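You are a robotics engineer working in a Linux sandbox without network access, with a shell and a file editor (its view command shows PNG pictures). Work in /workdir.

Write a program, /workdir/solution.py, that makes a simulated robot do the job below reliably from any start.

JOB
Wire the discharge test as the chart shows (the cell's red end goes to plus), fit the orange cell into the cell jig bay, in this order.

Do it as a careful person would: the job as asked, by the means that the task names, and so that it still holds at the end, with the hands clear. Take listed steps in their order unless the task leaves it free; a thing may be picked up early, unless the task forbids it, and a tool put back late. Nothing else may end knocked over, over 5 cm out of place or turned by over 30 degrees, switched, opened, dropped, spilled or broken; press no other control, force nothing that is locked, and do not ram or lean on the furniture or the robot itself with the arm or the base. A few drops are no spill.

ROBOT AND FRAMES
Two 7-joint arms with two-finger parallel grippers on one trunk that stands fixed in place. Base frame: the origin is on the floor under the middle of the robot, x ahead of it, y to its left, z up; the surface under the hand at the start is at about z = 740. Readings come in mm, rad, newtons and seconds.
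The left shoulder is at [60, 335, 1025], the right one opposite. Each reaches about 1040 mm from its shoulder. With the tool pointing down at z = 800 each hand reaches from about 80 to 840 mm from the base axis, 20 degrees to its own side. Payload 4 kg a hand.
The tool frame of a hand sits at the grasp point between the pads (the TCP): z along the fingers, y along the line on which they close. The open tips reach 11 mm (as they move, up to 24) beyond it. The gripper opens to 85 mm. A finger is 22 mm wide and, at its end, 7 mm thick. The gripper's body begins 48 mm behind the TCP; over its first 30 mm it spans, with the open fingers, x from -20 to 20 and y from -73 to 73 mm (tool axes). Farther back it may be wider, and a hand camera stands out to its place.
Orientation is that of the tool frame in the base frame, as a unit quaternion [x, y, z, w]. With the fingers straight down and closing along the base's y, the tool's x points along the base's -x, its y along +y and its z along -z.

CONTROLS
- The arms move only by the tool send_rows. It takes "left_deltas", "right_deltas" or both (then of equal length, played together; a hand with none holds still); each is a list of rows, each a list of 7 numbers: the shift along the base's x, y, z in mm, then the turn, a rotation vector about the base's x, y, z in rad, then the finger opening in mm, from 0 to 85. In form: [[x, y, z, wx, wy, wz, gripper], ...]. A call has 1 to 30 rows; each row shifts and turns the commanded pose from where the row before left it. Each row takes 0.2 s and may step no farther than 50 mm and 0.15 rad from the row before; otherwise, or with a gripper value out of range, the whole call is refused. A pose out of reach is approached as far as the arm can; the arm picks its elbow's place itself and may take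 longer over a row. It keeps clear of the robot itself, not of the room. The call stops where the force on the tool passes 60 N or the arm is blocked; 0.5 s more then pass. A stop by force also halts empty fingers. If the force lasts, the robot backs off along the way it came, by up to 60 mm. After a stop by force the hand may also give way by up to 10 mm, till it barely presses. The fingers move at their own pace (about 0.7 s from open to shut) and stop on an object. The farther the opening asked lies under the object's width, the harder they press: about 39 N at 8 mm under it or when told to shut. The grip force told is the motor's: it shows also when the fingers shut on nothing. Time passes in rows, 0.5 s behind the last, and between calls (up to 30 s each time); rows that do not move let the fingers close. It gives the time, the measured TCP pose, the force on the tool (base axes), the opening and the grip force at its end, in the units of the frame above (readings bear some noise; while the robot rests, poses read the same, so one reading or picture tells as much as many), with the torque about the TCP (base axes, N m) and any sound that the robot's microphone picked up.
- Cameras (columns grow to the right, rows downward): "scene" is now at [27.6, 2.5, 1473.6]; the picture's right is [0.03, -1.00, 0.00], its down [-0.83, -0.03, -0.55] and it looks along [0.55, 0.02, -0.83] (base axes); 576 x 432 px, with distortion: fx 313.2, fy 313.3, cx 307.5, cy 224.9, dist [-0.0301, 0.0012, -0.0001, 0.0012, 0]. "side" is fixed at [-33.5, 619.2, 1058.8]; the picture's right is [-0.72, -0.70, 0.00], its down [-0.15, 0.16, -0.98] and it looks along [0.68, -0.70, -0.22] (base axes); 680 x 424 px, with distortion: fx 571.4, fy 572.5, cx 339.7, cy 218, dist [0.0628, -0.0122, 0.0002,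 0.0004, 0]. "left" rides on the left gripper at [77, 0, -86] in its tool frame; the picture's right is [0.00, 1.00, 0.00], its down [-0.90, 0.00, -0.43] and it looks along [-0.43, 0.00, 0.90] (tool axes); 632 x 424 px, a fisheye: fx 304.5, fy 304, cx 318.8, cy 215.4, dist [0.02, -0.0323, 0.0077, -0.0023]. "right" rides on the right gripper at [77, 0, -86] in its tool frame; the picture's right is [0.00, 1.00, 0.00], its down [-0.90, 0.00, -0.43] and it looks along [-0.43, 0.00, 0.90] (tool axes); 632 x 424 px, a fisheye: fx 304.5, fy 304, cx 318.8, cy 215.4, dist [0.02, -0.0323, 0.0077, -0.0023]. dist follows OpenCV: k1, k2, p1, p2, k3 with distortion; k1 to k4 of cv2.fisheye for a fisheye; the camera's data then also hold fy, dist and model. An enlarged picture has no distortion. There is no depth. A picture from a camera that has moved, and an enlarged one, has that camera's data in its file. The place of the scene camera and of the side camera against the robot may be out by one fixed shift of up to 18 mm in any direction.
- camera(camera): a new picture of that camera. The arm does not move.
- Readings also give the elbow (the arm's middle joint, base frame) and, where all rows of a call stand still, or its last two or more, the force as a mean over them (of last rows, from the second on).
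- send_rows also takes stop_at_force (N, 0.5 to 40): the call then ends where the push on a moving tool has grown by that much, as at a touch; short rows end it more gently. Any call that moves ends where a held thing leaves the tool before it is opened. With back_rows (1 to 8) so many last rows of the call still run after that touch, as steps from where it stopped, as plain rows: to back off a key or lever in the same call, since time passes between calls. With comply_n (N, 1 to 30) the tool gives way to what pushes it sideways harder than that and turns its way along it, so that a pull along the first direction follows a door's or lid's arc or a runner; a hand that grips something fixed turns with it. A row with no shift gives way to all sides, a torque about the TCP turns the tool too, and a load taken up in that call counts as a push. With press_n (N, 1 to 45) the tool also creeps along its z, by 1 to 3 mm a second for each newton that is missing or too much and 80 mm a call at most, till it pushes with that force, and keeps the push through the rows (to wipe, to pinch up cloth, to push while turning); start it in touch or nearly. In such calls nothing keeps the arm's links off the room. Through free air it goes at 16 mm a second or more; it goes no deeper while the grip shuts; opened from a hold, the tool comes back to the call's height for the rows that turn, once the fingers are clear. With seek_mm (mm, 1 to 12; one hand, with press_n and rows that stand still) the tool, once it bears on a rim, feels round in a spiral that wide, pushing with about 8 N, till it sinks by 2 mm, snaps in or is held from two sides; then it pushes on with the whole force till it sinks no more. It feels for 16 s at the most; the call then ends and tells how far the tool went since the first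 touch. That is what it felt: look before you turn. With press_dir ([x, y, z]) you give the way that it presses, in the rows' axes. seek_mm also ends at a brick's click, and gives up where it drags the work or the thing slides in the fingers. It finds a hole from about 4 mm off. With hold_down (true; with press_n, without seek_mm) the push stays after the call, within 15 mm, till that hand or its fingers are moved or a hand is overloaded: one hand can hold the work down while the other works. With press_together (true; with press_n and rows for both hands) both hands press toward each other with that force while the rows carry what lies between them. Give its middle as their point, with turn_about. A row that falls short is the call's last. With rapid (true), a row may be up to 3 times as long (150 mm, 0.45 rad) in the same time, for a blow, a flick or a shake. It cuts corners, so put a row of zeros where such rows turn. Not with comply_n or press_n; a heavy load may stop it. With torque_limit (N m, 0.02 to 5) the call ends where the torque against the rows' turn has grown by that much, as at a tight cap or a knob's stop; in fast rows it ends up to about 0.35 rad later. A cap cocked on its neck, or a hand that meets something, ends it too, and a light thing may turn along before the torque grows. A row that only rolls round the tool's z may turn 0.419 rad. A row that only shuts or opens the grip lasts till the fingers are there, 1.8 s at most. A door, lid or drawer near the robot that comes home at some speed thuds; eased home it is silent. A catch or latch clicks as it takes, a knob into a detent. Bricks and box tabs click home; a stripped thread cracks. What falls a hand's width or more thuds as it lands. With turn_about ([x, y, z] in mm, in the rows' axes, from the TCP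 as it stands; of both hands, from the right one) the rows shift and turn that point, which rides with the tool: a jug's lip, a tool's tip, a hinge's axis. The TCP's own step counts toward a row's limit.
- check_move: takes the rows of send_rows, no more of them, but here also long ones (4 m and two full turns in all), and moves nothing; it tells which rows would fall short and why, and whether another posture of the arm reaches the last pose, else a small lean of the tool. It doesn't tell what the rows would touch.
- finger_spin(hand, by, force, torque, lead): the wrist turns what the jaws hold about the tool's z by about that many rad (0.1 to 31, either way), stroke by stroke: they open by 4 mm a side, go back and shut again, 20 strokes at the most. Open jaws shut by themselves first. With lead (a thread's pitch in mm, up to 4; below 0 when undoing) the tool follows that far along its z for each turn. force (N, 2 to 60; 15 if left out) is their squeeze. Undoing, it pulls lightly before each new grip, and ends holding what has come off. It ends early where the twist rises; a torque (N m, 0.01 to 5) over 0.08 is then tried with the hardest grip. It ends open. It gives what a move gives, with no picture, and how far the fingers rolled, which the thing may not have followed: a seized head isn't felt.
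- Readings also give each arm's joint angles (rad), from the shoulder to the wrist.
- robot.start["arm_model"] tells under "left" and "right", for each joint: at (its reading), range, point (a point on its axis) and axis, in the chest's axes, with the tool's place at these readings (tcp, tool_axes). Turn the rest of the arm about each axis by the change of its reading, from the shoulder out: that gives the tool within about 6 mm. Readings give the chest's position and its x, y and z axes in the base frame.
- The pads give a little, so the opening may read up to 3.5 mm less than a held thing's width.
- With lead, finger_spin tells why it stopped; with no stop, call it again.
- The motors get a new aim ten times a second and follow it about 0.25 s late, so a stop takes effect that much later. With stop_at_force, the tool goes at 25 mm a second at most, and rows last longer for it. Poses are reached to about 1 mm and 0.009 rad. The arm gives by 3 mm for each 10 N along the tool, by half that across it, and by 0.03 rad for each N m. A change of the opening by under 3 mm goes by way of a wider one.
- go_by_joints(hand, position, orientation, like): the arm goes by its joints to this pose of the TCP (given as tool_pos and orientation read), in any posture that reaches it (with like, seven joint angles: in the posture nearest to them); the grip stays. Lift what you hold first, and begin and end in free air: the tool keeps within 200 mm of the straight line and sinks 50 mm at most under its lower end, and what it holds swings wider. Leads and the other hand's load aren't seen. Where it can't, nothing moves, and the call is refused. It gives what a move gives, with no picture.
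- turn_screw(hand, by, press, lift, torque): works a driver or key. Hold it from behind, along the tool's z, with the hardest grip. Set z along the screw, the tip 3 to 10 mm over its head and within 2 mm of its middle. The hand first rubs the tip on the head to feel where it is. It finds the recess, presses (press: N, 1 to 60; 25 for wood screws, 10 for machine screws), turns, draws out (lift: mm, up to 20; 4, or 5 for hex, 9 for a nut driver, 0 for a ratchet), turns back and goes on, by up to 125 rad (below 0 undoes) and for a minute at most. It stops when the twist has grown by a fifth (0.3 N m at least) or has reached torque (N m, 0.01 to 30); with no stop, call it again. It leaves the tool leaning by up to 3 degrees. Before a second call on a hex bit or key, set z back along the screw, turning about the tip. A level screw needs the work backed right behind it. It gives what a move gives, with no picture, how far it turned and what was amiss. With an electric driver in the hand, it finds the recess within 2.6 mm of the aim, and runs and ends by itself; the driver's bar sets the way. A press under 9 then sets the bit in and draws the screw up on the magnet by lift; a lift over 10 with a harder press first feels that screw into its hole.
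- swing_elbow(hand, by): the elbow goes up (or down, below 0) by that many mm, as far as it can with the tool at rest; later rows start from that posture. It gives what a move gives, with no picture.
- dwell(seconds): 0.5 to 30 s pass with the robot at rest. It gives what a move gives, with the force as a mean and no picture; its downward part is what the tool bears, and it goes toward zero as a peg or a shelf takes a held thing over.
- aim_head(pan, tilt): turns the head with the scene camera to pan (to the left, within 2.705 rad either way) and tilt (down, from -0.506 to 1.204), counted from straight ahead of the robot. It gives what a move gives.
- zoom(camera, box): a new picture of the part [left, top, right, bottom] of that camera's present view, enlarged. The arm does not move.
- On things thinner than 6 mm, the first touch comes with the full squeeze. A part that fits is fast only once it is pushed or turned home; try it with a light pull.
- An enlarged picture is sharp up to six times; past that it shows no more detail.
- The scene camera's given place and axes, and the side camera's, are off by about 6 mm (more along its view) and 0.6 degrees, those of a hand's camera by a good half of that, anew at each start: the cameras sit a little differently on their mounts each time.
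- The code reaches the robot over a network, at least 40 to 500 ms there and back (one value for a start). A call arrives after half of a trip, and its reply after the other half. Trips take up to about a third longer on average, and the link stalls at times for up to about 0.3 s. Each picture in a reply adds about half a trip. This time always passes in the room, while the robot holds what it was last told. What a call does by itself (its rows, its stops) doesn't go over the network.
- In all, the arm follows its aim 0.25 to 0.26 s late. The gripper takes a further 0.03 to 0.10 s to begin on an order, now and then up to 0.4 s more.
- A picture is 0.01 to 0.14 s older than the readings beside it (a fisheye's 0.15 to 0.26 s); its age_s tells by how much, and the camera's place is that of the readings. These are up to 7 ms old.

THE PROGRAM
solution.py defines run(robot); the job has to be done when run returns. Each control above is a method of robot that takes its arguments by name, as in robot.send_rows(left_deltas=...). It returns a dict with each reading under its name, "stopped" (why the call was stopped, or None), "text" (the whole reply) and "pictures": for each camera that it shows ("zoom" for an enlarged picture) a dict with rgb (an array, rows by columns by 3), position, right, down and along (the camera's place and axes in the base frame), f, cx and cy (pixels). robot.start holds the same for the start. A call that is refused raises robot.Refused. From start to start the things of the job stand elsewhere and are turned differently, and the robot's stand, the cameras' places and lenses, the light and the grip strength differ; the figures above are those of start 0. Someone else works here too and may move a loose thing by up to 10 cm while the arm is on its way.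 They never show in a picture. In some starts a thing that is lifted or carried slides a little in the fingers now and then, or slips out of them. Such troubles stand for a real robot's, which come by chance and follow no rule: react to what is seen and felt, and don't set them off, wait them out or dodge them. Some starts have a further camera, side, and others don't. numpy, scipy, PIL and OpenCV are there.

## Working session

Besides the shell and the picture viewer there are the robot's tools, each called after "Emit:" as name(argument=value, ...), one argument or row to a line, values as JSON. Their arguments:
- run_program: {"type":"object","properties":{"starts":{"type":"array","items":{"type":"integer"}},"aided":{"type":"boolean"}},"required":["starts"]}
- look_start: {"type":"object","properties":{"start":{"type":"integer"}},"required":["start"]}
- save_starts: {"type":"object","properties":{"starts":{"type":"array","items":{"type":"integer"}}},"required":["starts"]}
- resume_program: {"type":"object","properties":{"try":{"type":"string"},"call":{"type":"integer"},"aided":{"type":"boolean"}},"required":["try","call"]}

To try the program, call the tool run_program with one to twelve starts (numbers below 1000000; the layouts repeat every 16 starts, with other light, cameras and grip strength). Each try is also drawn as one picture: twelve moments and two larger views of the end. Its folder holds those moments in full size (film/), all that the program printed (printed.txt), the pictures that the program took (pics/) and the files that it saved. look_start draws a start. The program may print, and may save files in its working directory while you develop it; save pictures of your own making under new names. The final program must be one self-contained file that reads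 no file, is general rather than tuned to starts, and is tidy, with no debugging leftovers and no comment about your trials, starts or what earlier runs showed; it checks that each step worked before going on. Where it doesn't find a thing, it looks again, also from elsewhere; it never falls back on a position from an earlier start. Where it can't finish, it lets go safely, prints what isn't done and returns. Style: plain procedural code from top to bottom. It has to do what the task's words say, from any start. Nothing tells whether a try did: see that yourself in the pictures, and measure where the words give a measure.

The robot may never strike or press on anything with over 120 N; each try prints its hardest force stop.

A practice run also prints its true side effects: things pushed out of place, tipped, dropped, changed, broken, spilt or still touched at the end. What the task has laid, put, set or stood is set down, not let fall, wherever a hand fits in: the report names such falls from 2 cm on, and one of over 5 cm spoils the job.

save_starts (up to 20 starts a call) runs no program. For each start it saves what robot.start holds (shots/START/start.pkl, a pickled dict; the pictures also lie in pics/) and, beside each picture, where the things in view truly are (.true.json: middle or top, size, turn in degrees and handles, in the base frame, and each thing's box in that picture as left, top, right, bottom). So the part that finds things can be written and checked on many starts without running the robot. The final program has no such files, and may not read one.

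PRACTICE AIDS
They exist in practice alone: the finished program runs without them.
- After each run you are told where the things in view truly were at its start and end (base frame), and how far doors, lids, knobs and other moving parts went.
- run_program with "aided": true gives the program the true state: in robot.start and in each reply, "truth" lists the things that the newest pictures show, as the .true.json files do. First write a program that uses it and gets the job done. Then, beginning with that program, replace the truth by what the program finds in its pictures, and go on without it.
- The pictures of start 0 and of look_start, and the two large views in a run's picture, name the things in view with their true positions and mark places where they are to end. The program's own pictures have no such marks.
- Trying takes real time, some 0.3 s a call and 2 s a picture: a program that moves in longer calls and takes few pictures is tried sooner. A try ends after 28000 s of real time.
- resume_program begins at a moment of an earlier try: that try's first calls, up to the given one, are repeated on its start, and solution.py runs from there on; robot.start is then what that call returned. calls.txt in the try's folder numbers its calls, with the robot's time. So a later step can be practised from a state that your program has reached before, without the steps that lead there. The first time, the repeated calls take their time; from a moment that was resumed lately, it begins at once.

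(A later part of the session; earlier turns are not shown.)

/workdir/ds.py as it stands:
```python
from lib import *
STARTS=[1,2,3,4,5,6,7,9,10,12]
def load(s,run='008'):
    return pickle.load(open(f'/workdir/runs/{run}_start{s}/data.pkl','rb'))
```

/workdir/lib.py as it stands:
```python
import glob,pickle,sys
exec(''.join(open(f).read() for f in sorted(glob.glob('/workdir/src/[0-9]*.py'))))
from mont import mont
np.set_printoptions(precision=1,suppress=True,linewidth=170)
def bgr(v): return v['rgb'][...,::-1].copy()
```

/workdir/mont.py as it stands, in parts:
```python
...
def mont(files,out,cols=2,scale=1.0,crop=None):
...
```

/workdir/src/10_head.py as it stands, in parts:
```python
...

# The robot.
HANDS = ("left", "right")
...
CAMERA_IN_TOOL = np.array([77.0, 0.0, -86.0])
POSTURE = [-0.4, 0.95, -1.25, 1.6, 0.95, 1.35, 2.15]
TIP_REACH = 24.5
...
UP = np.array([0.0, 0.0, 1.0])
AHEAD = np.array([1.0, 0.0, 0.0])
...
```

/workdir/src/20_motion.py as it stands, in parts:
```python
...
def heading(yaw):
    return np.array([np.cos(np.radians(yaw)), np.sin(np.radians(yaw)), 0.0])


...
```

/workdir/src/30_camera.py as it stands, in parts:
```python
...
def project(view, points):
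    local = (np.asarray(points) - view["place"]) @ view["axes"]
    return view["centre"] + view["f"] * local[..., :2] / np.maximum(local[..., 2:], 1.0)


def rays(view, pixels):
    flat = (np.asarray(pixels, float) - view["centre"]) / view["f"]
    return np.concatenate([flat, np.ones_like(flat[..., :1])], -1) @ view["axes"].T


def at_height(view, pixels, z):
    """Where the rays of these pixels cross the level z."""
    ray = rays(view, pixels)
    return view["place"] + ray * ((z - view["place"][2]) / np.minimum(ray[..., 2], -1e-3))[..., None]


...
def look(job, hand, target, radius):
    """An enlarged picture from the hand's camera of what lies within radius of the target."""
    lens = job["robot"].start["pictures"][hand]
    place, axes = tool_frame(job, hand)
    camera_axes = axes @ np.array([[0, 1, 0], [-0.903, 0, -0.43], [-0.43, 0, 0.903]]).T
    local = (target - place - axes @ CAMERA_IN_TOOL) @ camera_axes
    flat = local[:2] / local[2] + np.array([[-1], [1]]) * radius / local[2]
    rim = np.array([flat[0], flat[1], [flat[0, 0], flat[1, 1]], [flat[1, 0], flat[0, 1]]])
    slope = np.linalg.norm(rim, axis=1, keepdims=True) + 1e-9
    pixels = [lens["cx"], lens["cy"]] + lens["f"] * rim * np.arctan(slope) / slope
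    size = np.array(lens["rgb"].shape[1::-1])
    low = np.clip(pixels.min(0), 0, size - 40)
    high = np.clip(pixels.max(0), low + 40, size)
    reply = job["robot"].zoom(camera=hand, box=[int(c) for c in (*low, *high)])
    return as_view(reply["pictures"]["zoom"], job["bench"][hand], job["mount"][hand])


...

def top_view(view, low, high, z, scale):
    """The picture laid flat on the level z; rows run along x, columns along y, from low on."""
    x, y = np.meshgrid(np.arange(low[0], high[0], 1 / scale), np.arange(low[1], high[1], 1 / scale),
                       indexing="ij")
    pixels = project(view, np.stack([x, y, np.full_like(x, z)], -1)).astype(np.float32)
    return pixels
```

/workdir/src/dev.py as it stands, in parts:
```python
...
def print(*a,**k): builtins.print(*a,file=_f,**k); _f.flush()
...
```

View /workdir/v/a.png

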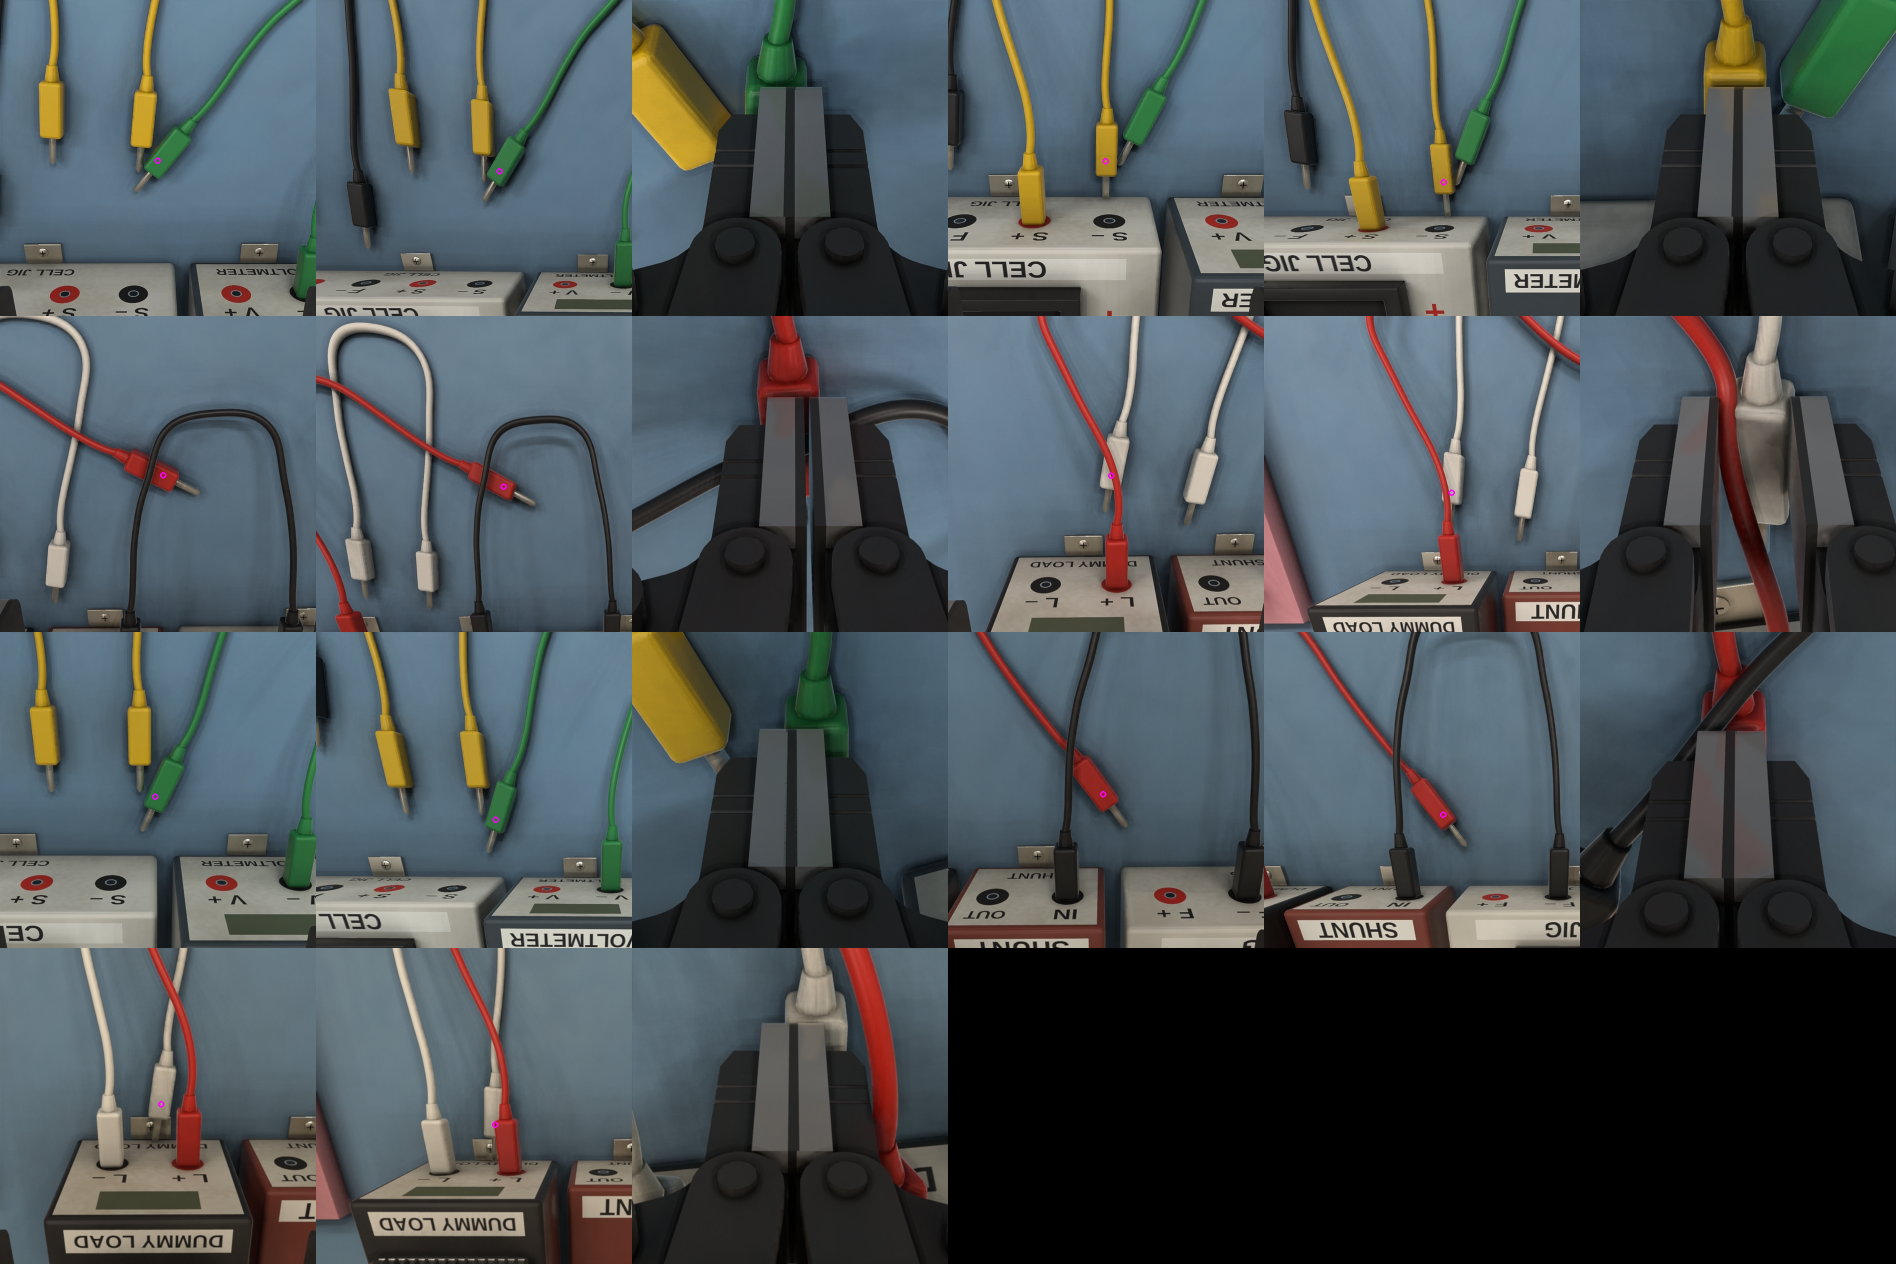

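```bash
cd /workdir && python3 -c "
from ds import *
ims=[]
for s,col,k in ((2,'green',0),(2,'green',1),(2,'red',1),(3,'red',1),(6,'black',1),(7,'yellow',0),(7,'green',1),(12,'red',1),(3,'white',1)):
    b,d=load(s)
    H=[x for x in d if x[0]=='hand' and x[4]==col]
    x=H[min(k,len(H)-1)]
    p,A=x[5]
    t=min(x[6],key=lambda t:np.linalg.norm(t[0]-p))
    fin=[y for y in d if y[0]=='final'][0][3][col]
    print(s,col,'planned centre',p+A@x[3]-AHEAD*23,'true',t,'final',[f[0] for f in fin])
    ims+=[bgr(v) for v in x[2]]
mont(ims,'v/a.png',6,0.5)
"
```

```text
2 green planned centre [-27.7 159.5  35.8] true (array([-27.7, 159.3,  36.3]), np.float64(0.08584519999220674), 90) final [array([ -7.5, 159.7,  36. ]), array([-7. , 59.7, 36. ])]
2 green planned centre [-27.9  60.6  35.5] true (array([-20.6,  60.3,  35.3]), np.float64(0.08584519999220674), 90) final [array([ -7.5, 159.7,  36. ]), array([-7. , 59.7, 36. ])]
2 red planned centre [-27.8 -61.   36. ] true (array([-27.5, -60.4,  36. ]), np.float64(0.25096191892873776), 80) final [array([-13.5, -61.3,  35. ]), array([  -5.8, -210.3,   36. ])]
3 red planned centre [-27.8 -59.9  35.1] true (array([-26.9, -59.2,  33.9]), np.float64(0.04643259576138803), 85) final [array([-13.9, -60.2,  36.9]), array([  -7.7, -210.2,   36.9])]
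6 black planned centre [ -28.7 -115.6   35.5] true (array([ -19.2, -114.3,   36.2]), np.float64(-0.9511192664083694), 90) final [array([ -7.3, -20.3,  36.2]), array([  -8.2, -115.3,   36.2])]
7 yellow planned centre [-27.9  19.8  35.8] true (array([-28. ,  19. ,  36.3]), np.float64(-0.1091236600834975), 91) final [array([ -6.3, 119.6,  37.4]), array([-11.5,  19.6,  37.4])]
7 green planned centre [-27.6  60.1  35.9] true (array([-23.9,  62. ,  34.3]), np.float64(0.8908763399165025), 90) final [array([ -6.2, 159.6,  37.4]), array([-7.4, 59.6, 37.4])]
12 red planned centre [-28.4 -59.9  35.9] true (array([-29. , -60.3,  32.1]), np.float64(-0.8541149608147691), 81) final [array([ -18.9, -101.2,    6.1]), array([  -6.6, -210.2,   36.1])]
3 white planned centre [ -28.  -155.8   35.8] true (array([ -27.8, -159.2,   35.9]), np.float64(0.04643259576138803), 91) final [array([  -7.8, -155.2,   36.9]), array([  -7.7, -250.2,   36.9])]
```

View /workdir/v/a.png

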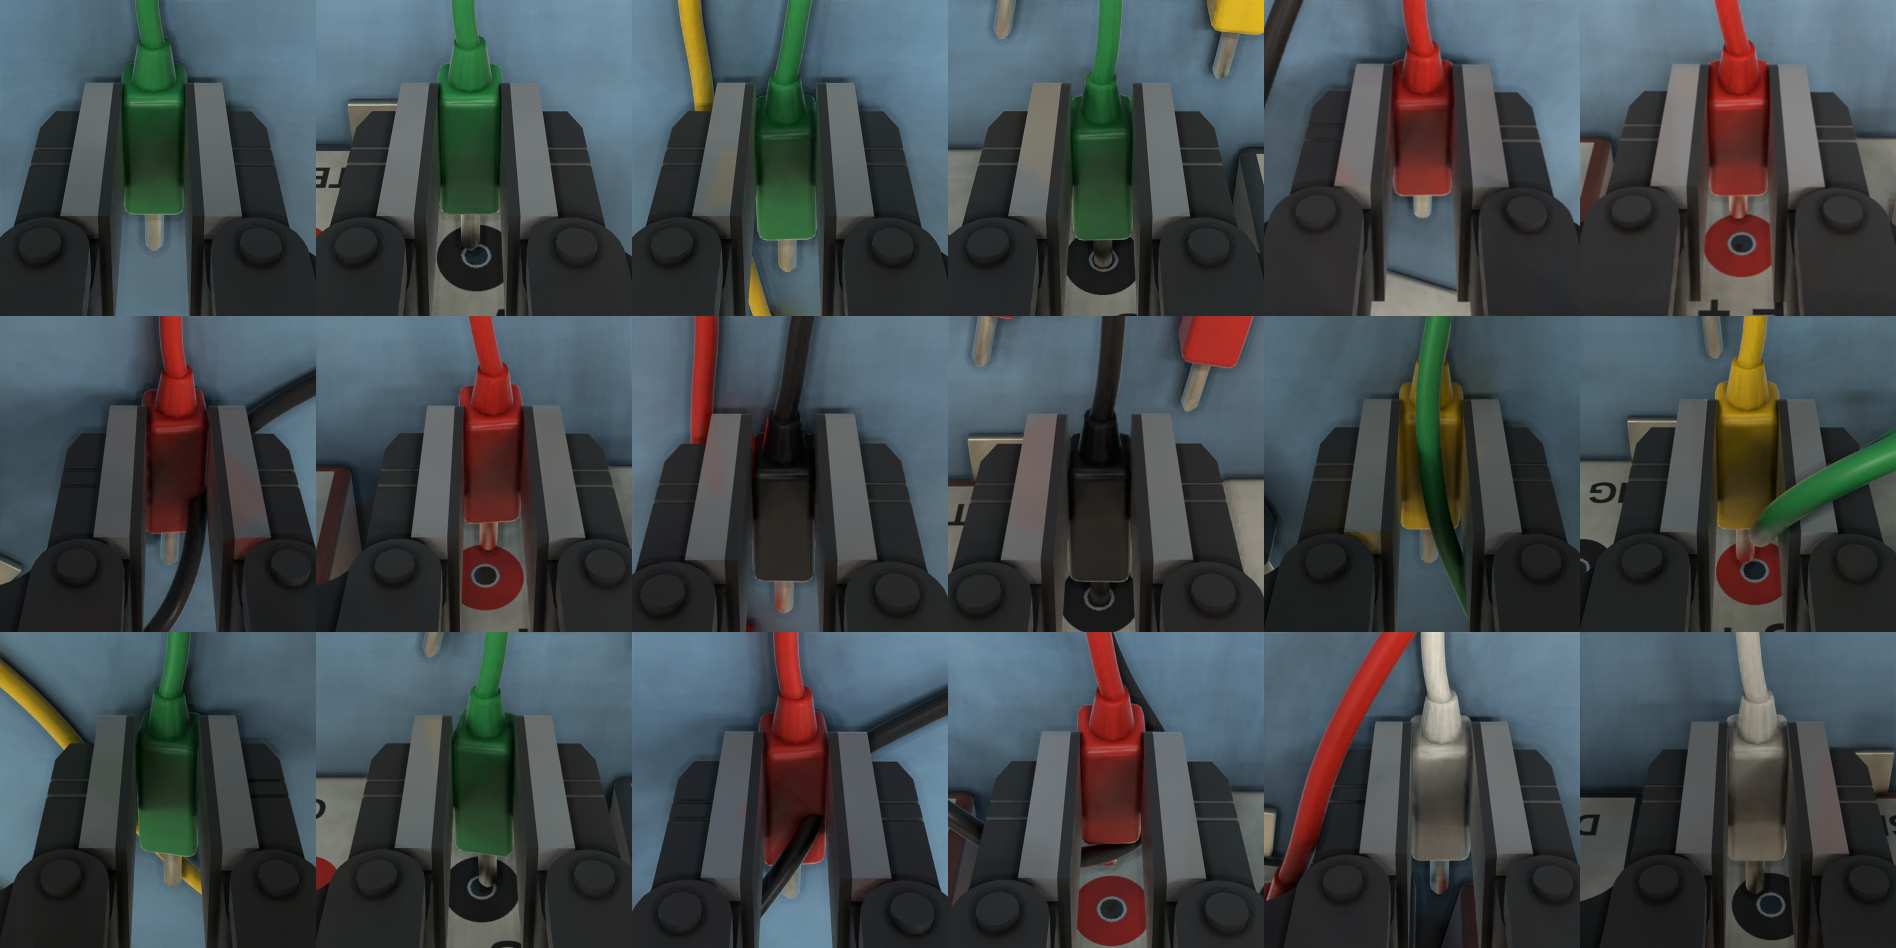

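```bash
cd /workdir && cat > c1.py <<'E'
from ds import *
import collections
def bench_colour(v):
    h,w=v['rgb'].shape[:2]
    px=np.stack(np.meshgrid(np.arange(4,w,8),np.arange(4,h,8)),-1).reshape(-1,2)
    p=at_height(v,px,0)
    ok=(p[:,0]<-10)&(p[:,0]>-220)&(p[:,1]>-320)&(p[:,1]<260)
    return np.median(v['rgb'][px[ok,1],px[ok,0]],0)
S=collections.defaultdict(list)
for s in STARTS:
    b,d=load(s)
    tc=[]
    for x in d:
        if x[0]!='local': continue
        for v in x[2]:
            t=bench_colour(v); tc.append(t)
            for col,P in x[3].items():
                for c,yaw,tilt in P:
                    if c[2]>10: continue
                    a=heading(yaw); l=heading(yaw+90)
                    for name,pts in ((col,[c+a*u+l*w+UP*z for u in(-18,-8,2) for w in(-4,0,4) for z in(-3,0,4)]),('pin',[c+a*u for u in(15,18,21)])):
                        q=project(v,np.array(pts))
                        if q.min()<0 or q.max()>630: continue
                        q=q.round().astype(int)
                        S[name]+=list((v['rgb'][q[:,1],q[:,0]]+1.)/(t+1))
            h,w=v['rgb'].shape[:2]
            px=np.stack(np.meshgrid(np.arange(4,w,20),np.arange(4,h,20)),-1).reshape(-1,2)
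            p=at_height(v,px,0); ok=(p[:,0]<-10)&(p[:,0]>-220)&(p[:,1]>-320)&(p[:,1]<200)
            S['table']+=list((v['rgb'][px[ok,1],px[ok,0]]+1.)/(t+1))
    print(s,np.min(tc,0),np.median(tc,0),np.max(tc,0))
np.set_printoptions(precision=2)
im=np.zeros((900,1800,3),np.uint8)+60
C={'green':(0,200,0),'yellow':(0,220,220),'black':(0,0,0),'red':(0,0,255),'white':(255,255,255),'pin':(255,0,255),'table':(255,160,80)}
for k in ['table','green','yellow','black','red','white','pin']:
    L=np.log(np.array(S[k])); f=np.stack([L[:,0]-L[:,2],L[:,1]-(L[:,0]+L[:,2])/2,L[:,1]],1)
    print(k,len(f),*np.percentile(f,[3,25,50,75,97],axis=0).T)
    for a in f[::max(1,len(f)//4000)]:
        cv2.circle(im,(int(200+a[0]*220),int(450-a[1]*300)),1,C[k],-1)
        cv2.circle(im,(int(1100+a[0]*220),int(300-a[2]*250)),1,C[k],-1)
cv2.imwrite('v/a.png',im)
E
python3 c1.py
```

```text
1 [ 83. 106. 116.] [ 92.5 116.5 129. ] [108. 136. 151.]
2 [ 90. 108. 121.] [101. 124. 138.] [113. 144. 159.]
3 [ 83. 105. 119.] [ 97.5 121.  134. ] [114. 143. 156.]
4 [110. 142. 165.] [125. 159. 179.] [140. 176. 202.]
5 [ 85. 101. 111.] [ 91. 112. 124.] [109. 136. 154.]
6 [ 77.  96. 106.] [ 88.  107.5 120. ] [ 99. 119. 135.]
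7 [ 75.  95. 107.] [ 85.  105.5 119.5] [ 96. 121. 135.]
9 [ 71.  91. 110.] [ 85.  109.5 131. ] [111. 141. 165.]
10 [ 91. 107. 115.] [109. 125. 131.] [123. 139. 145.]
12 [ 91. 117. 133.] [100.5 129.  147. ] [114. 143. 165.]
table 225107 [-0.05 -0.03 -0.01  0.01  1.45] [-0.05 -0.01 -0.    0.01  0.41] [-0.9  -0.12  0.    0.07  0.18]
green 2862 [-0.07  0.07  0.1   0.13  0.17] [0.38 0.59 0.64 0.68 0.73] [-0.68 -0.07  0.02  0.04  0.09]
yellow 3834 [0.93 1.7  1.85 1.98 2.16] [0.17 0.42 0.49 0.54 0.63] [-0.52  0.2   0.26  0.3   0.34]
black 3537 [0.03 0.36 0.38 0.41 0.46] [-0.07 -0.05 -0.04 -0.03  0.  ] [-1.59 -1.13 -0.98 -0.87 -0.69]
red 3537 [0.97 1.54 1.65 1.76 1.88] [-0.65 -0.59 -0.56 -0.54 -0.4 ] [-1.41 -0.95 -0.85 -0.76 -0.6 ]
white 3456 [0.37 0.42 0.44 0.45 0.47] [-0.06 -0.02 -0.02 -0.01 -0.  ] [-0.23  0.37  0.5   0.54  0.59]
pin 2154 [0.21 0.46 0.5  0.54 0.58] [-0.04 -0.02 -0.01 -0.    0.01] [-0.53 -0.2  -0.09  0.01  0.35]
```

View /workdir/v/a.png

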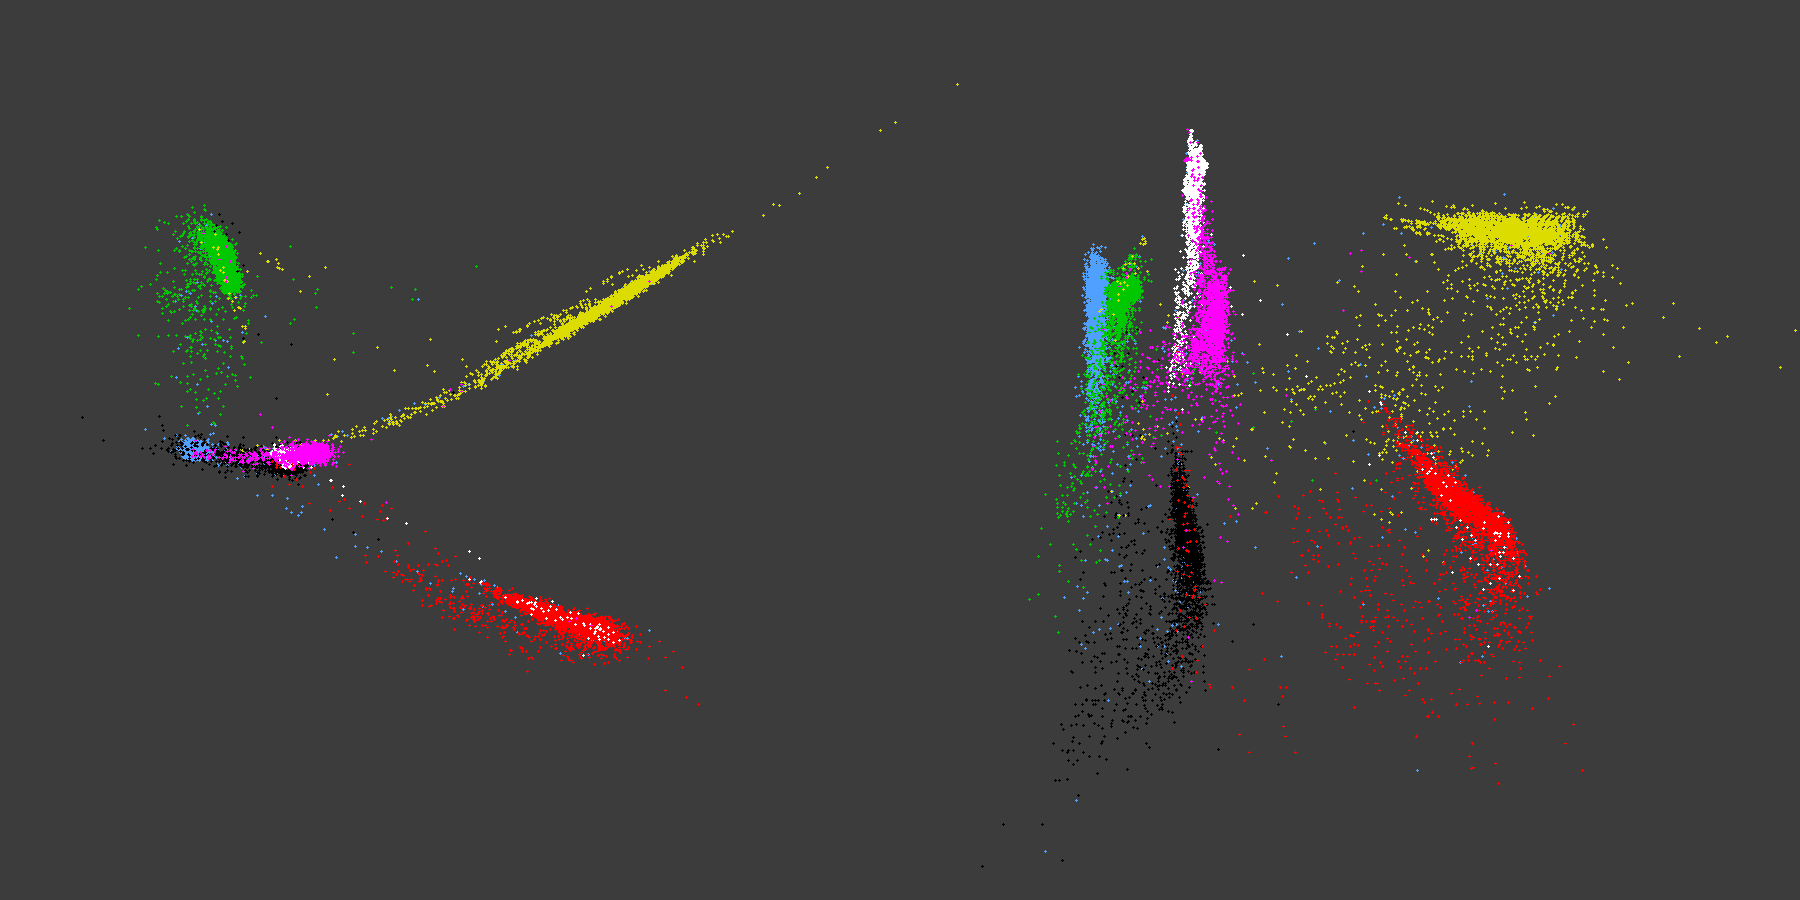

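```bash
cd /workdir && cat > src/50_leads.py <<'E'


# ---------------------------------------------------------------- seeing the leads

def disc(size):
    return cv2.getStructuringElement(cv2.MORPH_ELLIPSE, (int(size) | 1,) * 2)


def morph(mask, operation, size):
    return cv2.morphologyEx(mask.astype(np.uint8), operation, disc(size)) > 0


def signed_distance(mask):
    """Each pixel's distance from the mask's edge, above 0 inside."""
    inside, outside = (cv2.distanceTransform(m.astype(np.uint8), cv2.DIST_L2, 5) for m in (mask, ~mask))
    return np.where(mask, inside - 0.5, 0.5 - outside)


def pixel_grid(view):
    rows, columns = view["rgb"].shape[:2]
    return np.stack(np.meshgrid(np.arange(columns), np.arange(rows)), -1)


def tones(view, reference):
    """How much warmer, greener and lighter than the reference colour each pixel is."""
    smooth = cv2.GaussianBlur(view["rgb"].astype(np.float32), (0, 0), 0.7)
    red, green, blue = np.log((smooth + 1) / (reference + 1)).transpose(2, 0, 1)
    return red - blue, green - (red + blue) / 2, green


def colour_masks(warm, green, light):
    grey = (warm > 0.22) & (warm < 0.7) & (np.abs(green + 0.03) < 0.12)
    return {"green": (green > 0.27) & (green > 0.6 * warm),
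            "yellow": (warm > 0.8) & (green > 0.08) & (green < 0.6 * warm),
            "red": (warm > 0.7) & (green < -0.3),
            "black": grey & (light < -0.5),
            "white": grey & (light >= -0.5)}


def label(view):
    """Add to a view of the bench where it shows each lead, and where it shows bare bench."""
    pixels = pixel_grid(view)
    x, y, _ = at_height(view, pixels, 0.0).transpose(2, 0, 1)
    in_tool = rays(view, pixels) @ view["axes"] @ CAMERA_AXES.T
    open_bench = (x < -1.5) & (-in_tool[..., 0] < 0.64 * in_tool[..., 2]) & view["rgb"].any(-1)
    middle = open_bench & (x > -220) & (np.abs(y + 30) < 300)
    view["reference"] = np.median(view["rgb"][middle], 0)
    warm, green, light = tones(view, view["reference"])
    bare = (np.abs(warm) < 0.16) & (np.abs(green) < 0.1)
    spread = morph(bare & open_bench & (light > -0.5), cv2.MORPH_OPEN, 15)
    outline = cv2.convexHull(cv2.findNonZero(spread.astype(np.uint8)))
    on_bench = cv2.fillConvexPoly(np.zeros(bare.shape, np.uint8), outline, 1) > 0
    seen = on_bench & open_bench
    masks = {c: morph(m & seen, cv2.MORPH_OPEN, 3) for c, m in colour_masks(warm, green, light).items()}
    anything = morph(sum(masks.values()) > 0, cv2.MORPH_CLOSE, 5)
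    cable = 2 * CABLE_RADIUS * view["f"] / view["place"][2]
    view["light"] = light
    view["depths"], view["hidden"] = {}, {}
    for colour, mask in masks.items():
        bridged = morph(mask, cv2.MORPH_CLOSE, 2 * cable) & anything
        view["depths"][colour] = signed_distance(bridged | mask)
        view["hidden"][colour] = (~seen | (anything & ~bridged)).astype(np.float32)
    return view
E
python3 - <<'E'
import re
s=open('/workdir/src/10_head.py').read()
s=s.replace('''POSTURE =''','''CAMERA_AXES = np.array([[0.0, 1.0, 0.0], [-0.903, 0.0, -0.43], [-0.43, 0.0, 0.903]]).T
POSTURE =''')
s=s.replace('''# The robot.''','''# A plug, measured along its axis from the middle of its square body.
PLUG_HALF = np.array([15.0, 6.0, 6.0])
PIN_TIP = 31.0
SLEEVE_END = -24.0
CABLE_RADIUS = 2.0

# The robot.''')
open('/workdir/src/10_head.py','w').write(s)
s=open('/workdir/src/30_camera.py').read()
s=s.replace('''    camera_axes = axes @ np.array([[0, 1, 0], [-0.903, 0, -0.43], [-0.43, 0, 0.903]]).T
    local = (target - place - axes @ CAMERA_IN_TOOL) @ camera_axes
''','''    local = (target - place - axes @ CAMERA_IN_TOOL) @ axes @ CAMERA_AXES
''')
s=s[:s.index('\n\ndef top_view')]
open('/workdir/src/30_camera.py','w').write(s)
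E
python3 -c "
from ds import *
b,d=load(5)
for x in d[:2]:
    for v in (x[2] if x[0]=='local' else [x[2]]):
        np.set_printoptions(precision=3); print(v['f'],v['centre'],v['place'],v['axes'].T.ravel(),v['rgb'].shape)
"
```

```text
342.1 [316.5 461.8] [-112.903   90.741  313.239] [ 0.001  1.    -0.004  0.902  0.001  0.432  0.432 -0.004 -0.902] (632, 632, 3)
845.6 [316.8 425.8] [-213.079  162.3    238.224] [-0.     1.    -0.009  0.901  0.004  0.435  0.435 -0.008 -0.901] (632, 632, 3)
600.4 [542.8 658.1] [-126.036  221.547  239.14 ] [-0.     1.    -0.005  0.903  0.003  0.43   0.43  -0.004 -0.903] (632, 632, 3)
600.1 [ 83. 658.] [-127.616   99.941  238.025] [-0.001  1.    -0.003  0.9    0.003  0.437  0.437 -0.003 -0.9  ] (632, 632, 3)
```

```bash
cd /workdir && cat >> ds.py <<'E'
COL={'green':(0,200,0),'yellow':(0,220,220),'black':(0,0,0),'red':(0,0,255),'white':(255,255,255)}
def show_labels(v):
    im=np.zeros_like(v['rgb'])+np.uint8([160,120,90])
    im[np.all([h>0 for h in v['hidden'].values()],0)]=(110,80,110)
    for c,d in v['depths'].items(): im[d>0]=COL[c]
    return im
def local(s,i):
    b,d=load(s); return [x for x in d if x[0]=='local'][i]
E
python3 -c "
from ds import *
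import time
ims=[]
for s,i in ((5,3),(5,8),(10,9),(2,7)):
    x=local(s,i)
    for v in x[2]:
        t=time.time(); label(v); print(time.time()-t); ims+=[bgr(v),show_labels(v)]
mont(ims,'v/a.png',6,0.5)
"
```

```text
0.43503403663635254
0.2892930507659912
0.32830095291137695
0.2723653316497803
0.22054505348205566
0.2176971435546875
0.2641901969909668
0.3616631031036377
0.35851383209228516
0.42247509956359863
0.3578970432281494
0.3090195655822754
```

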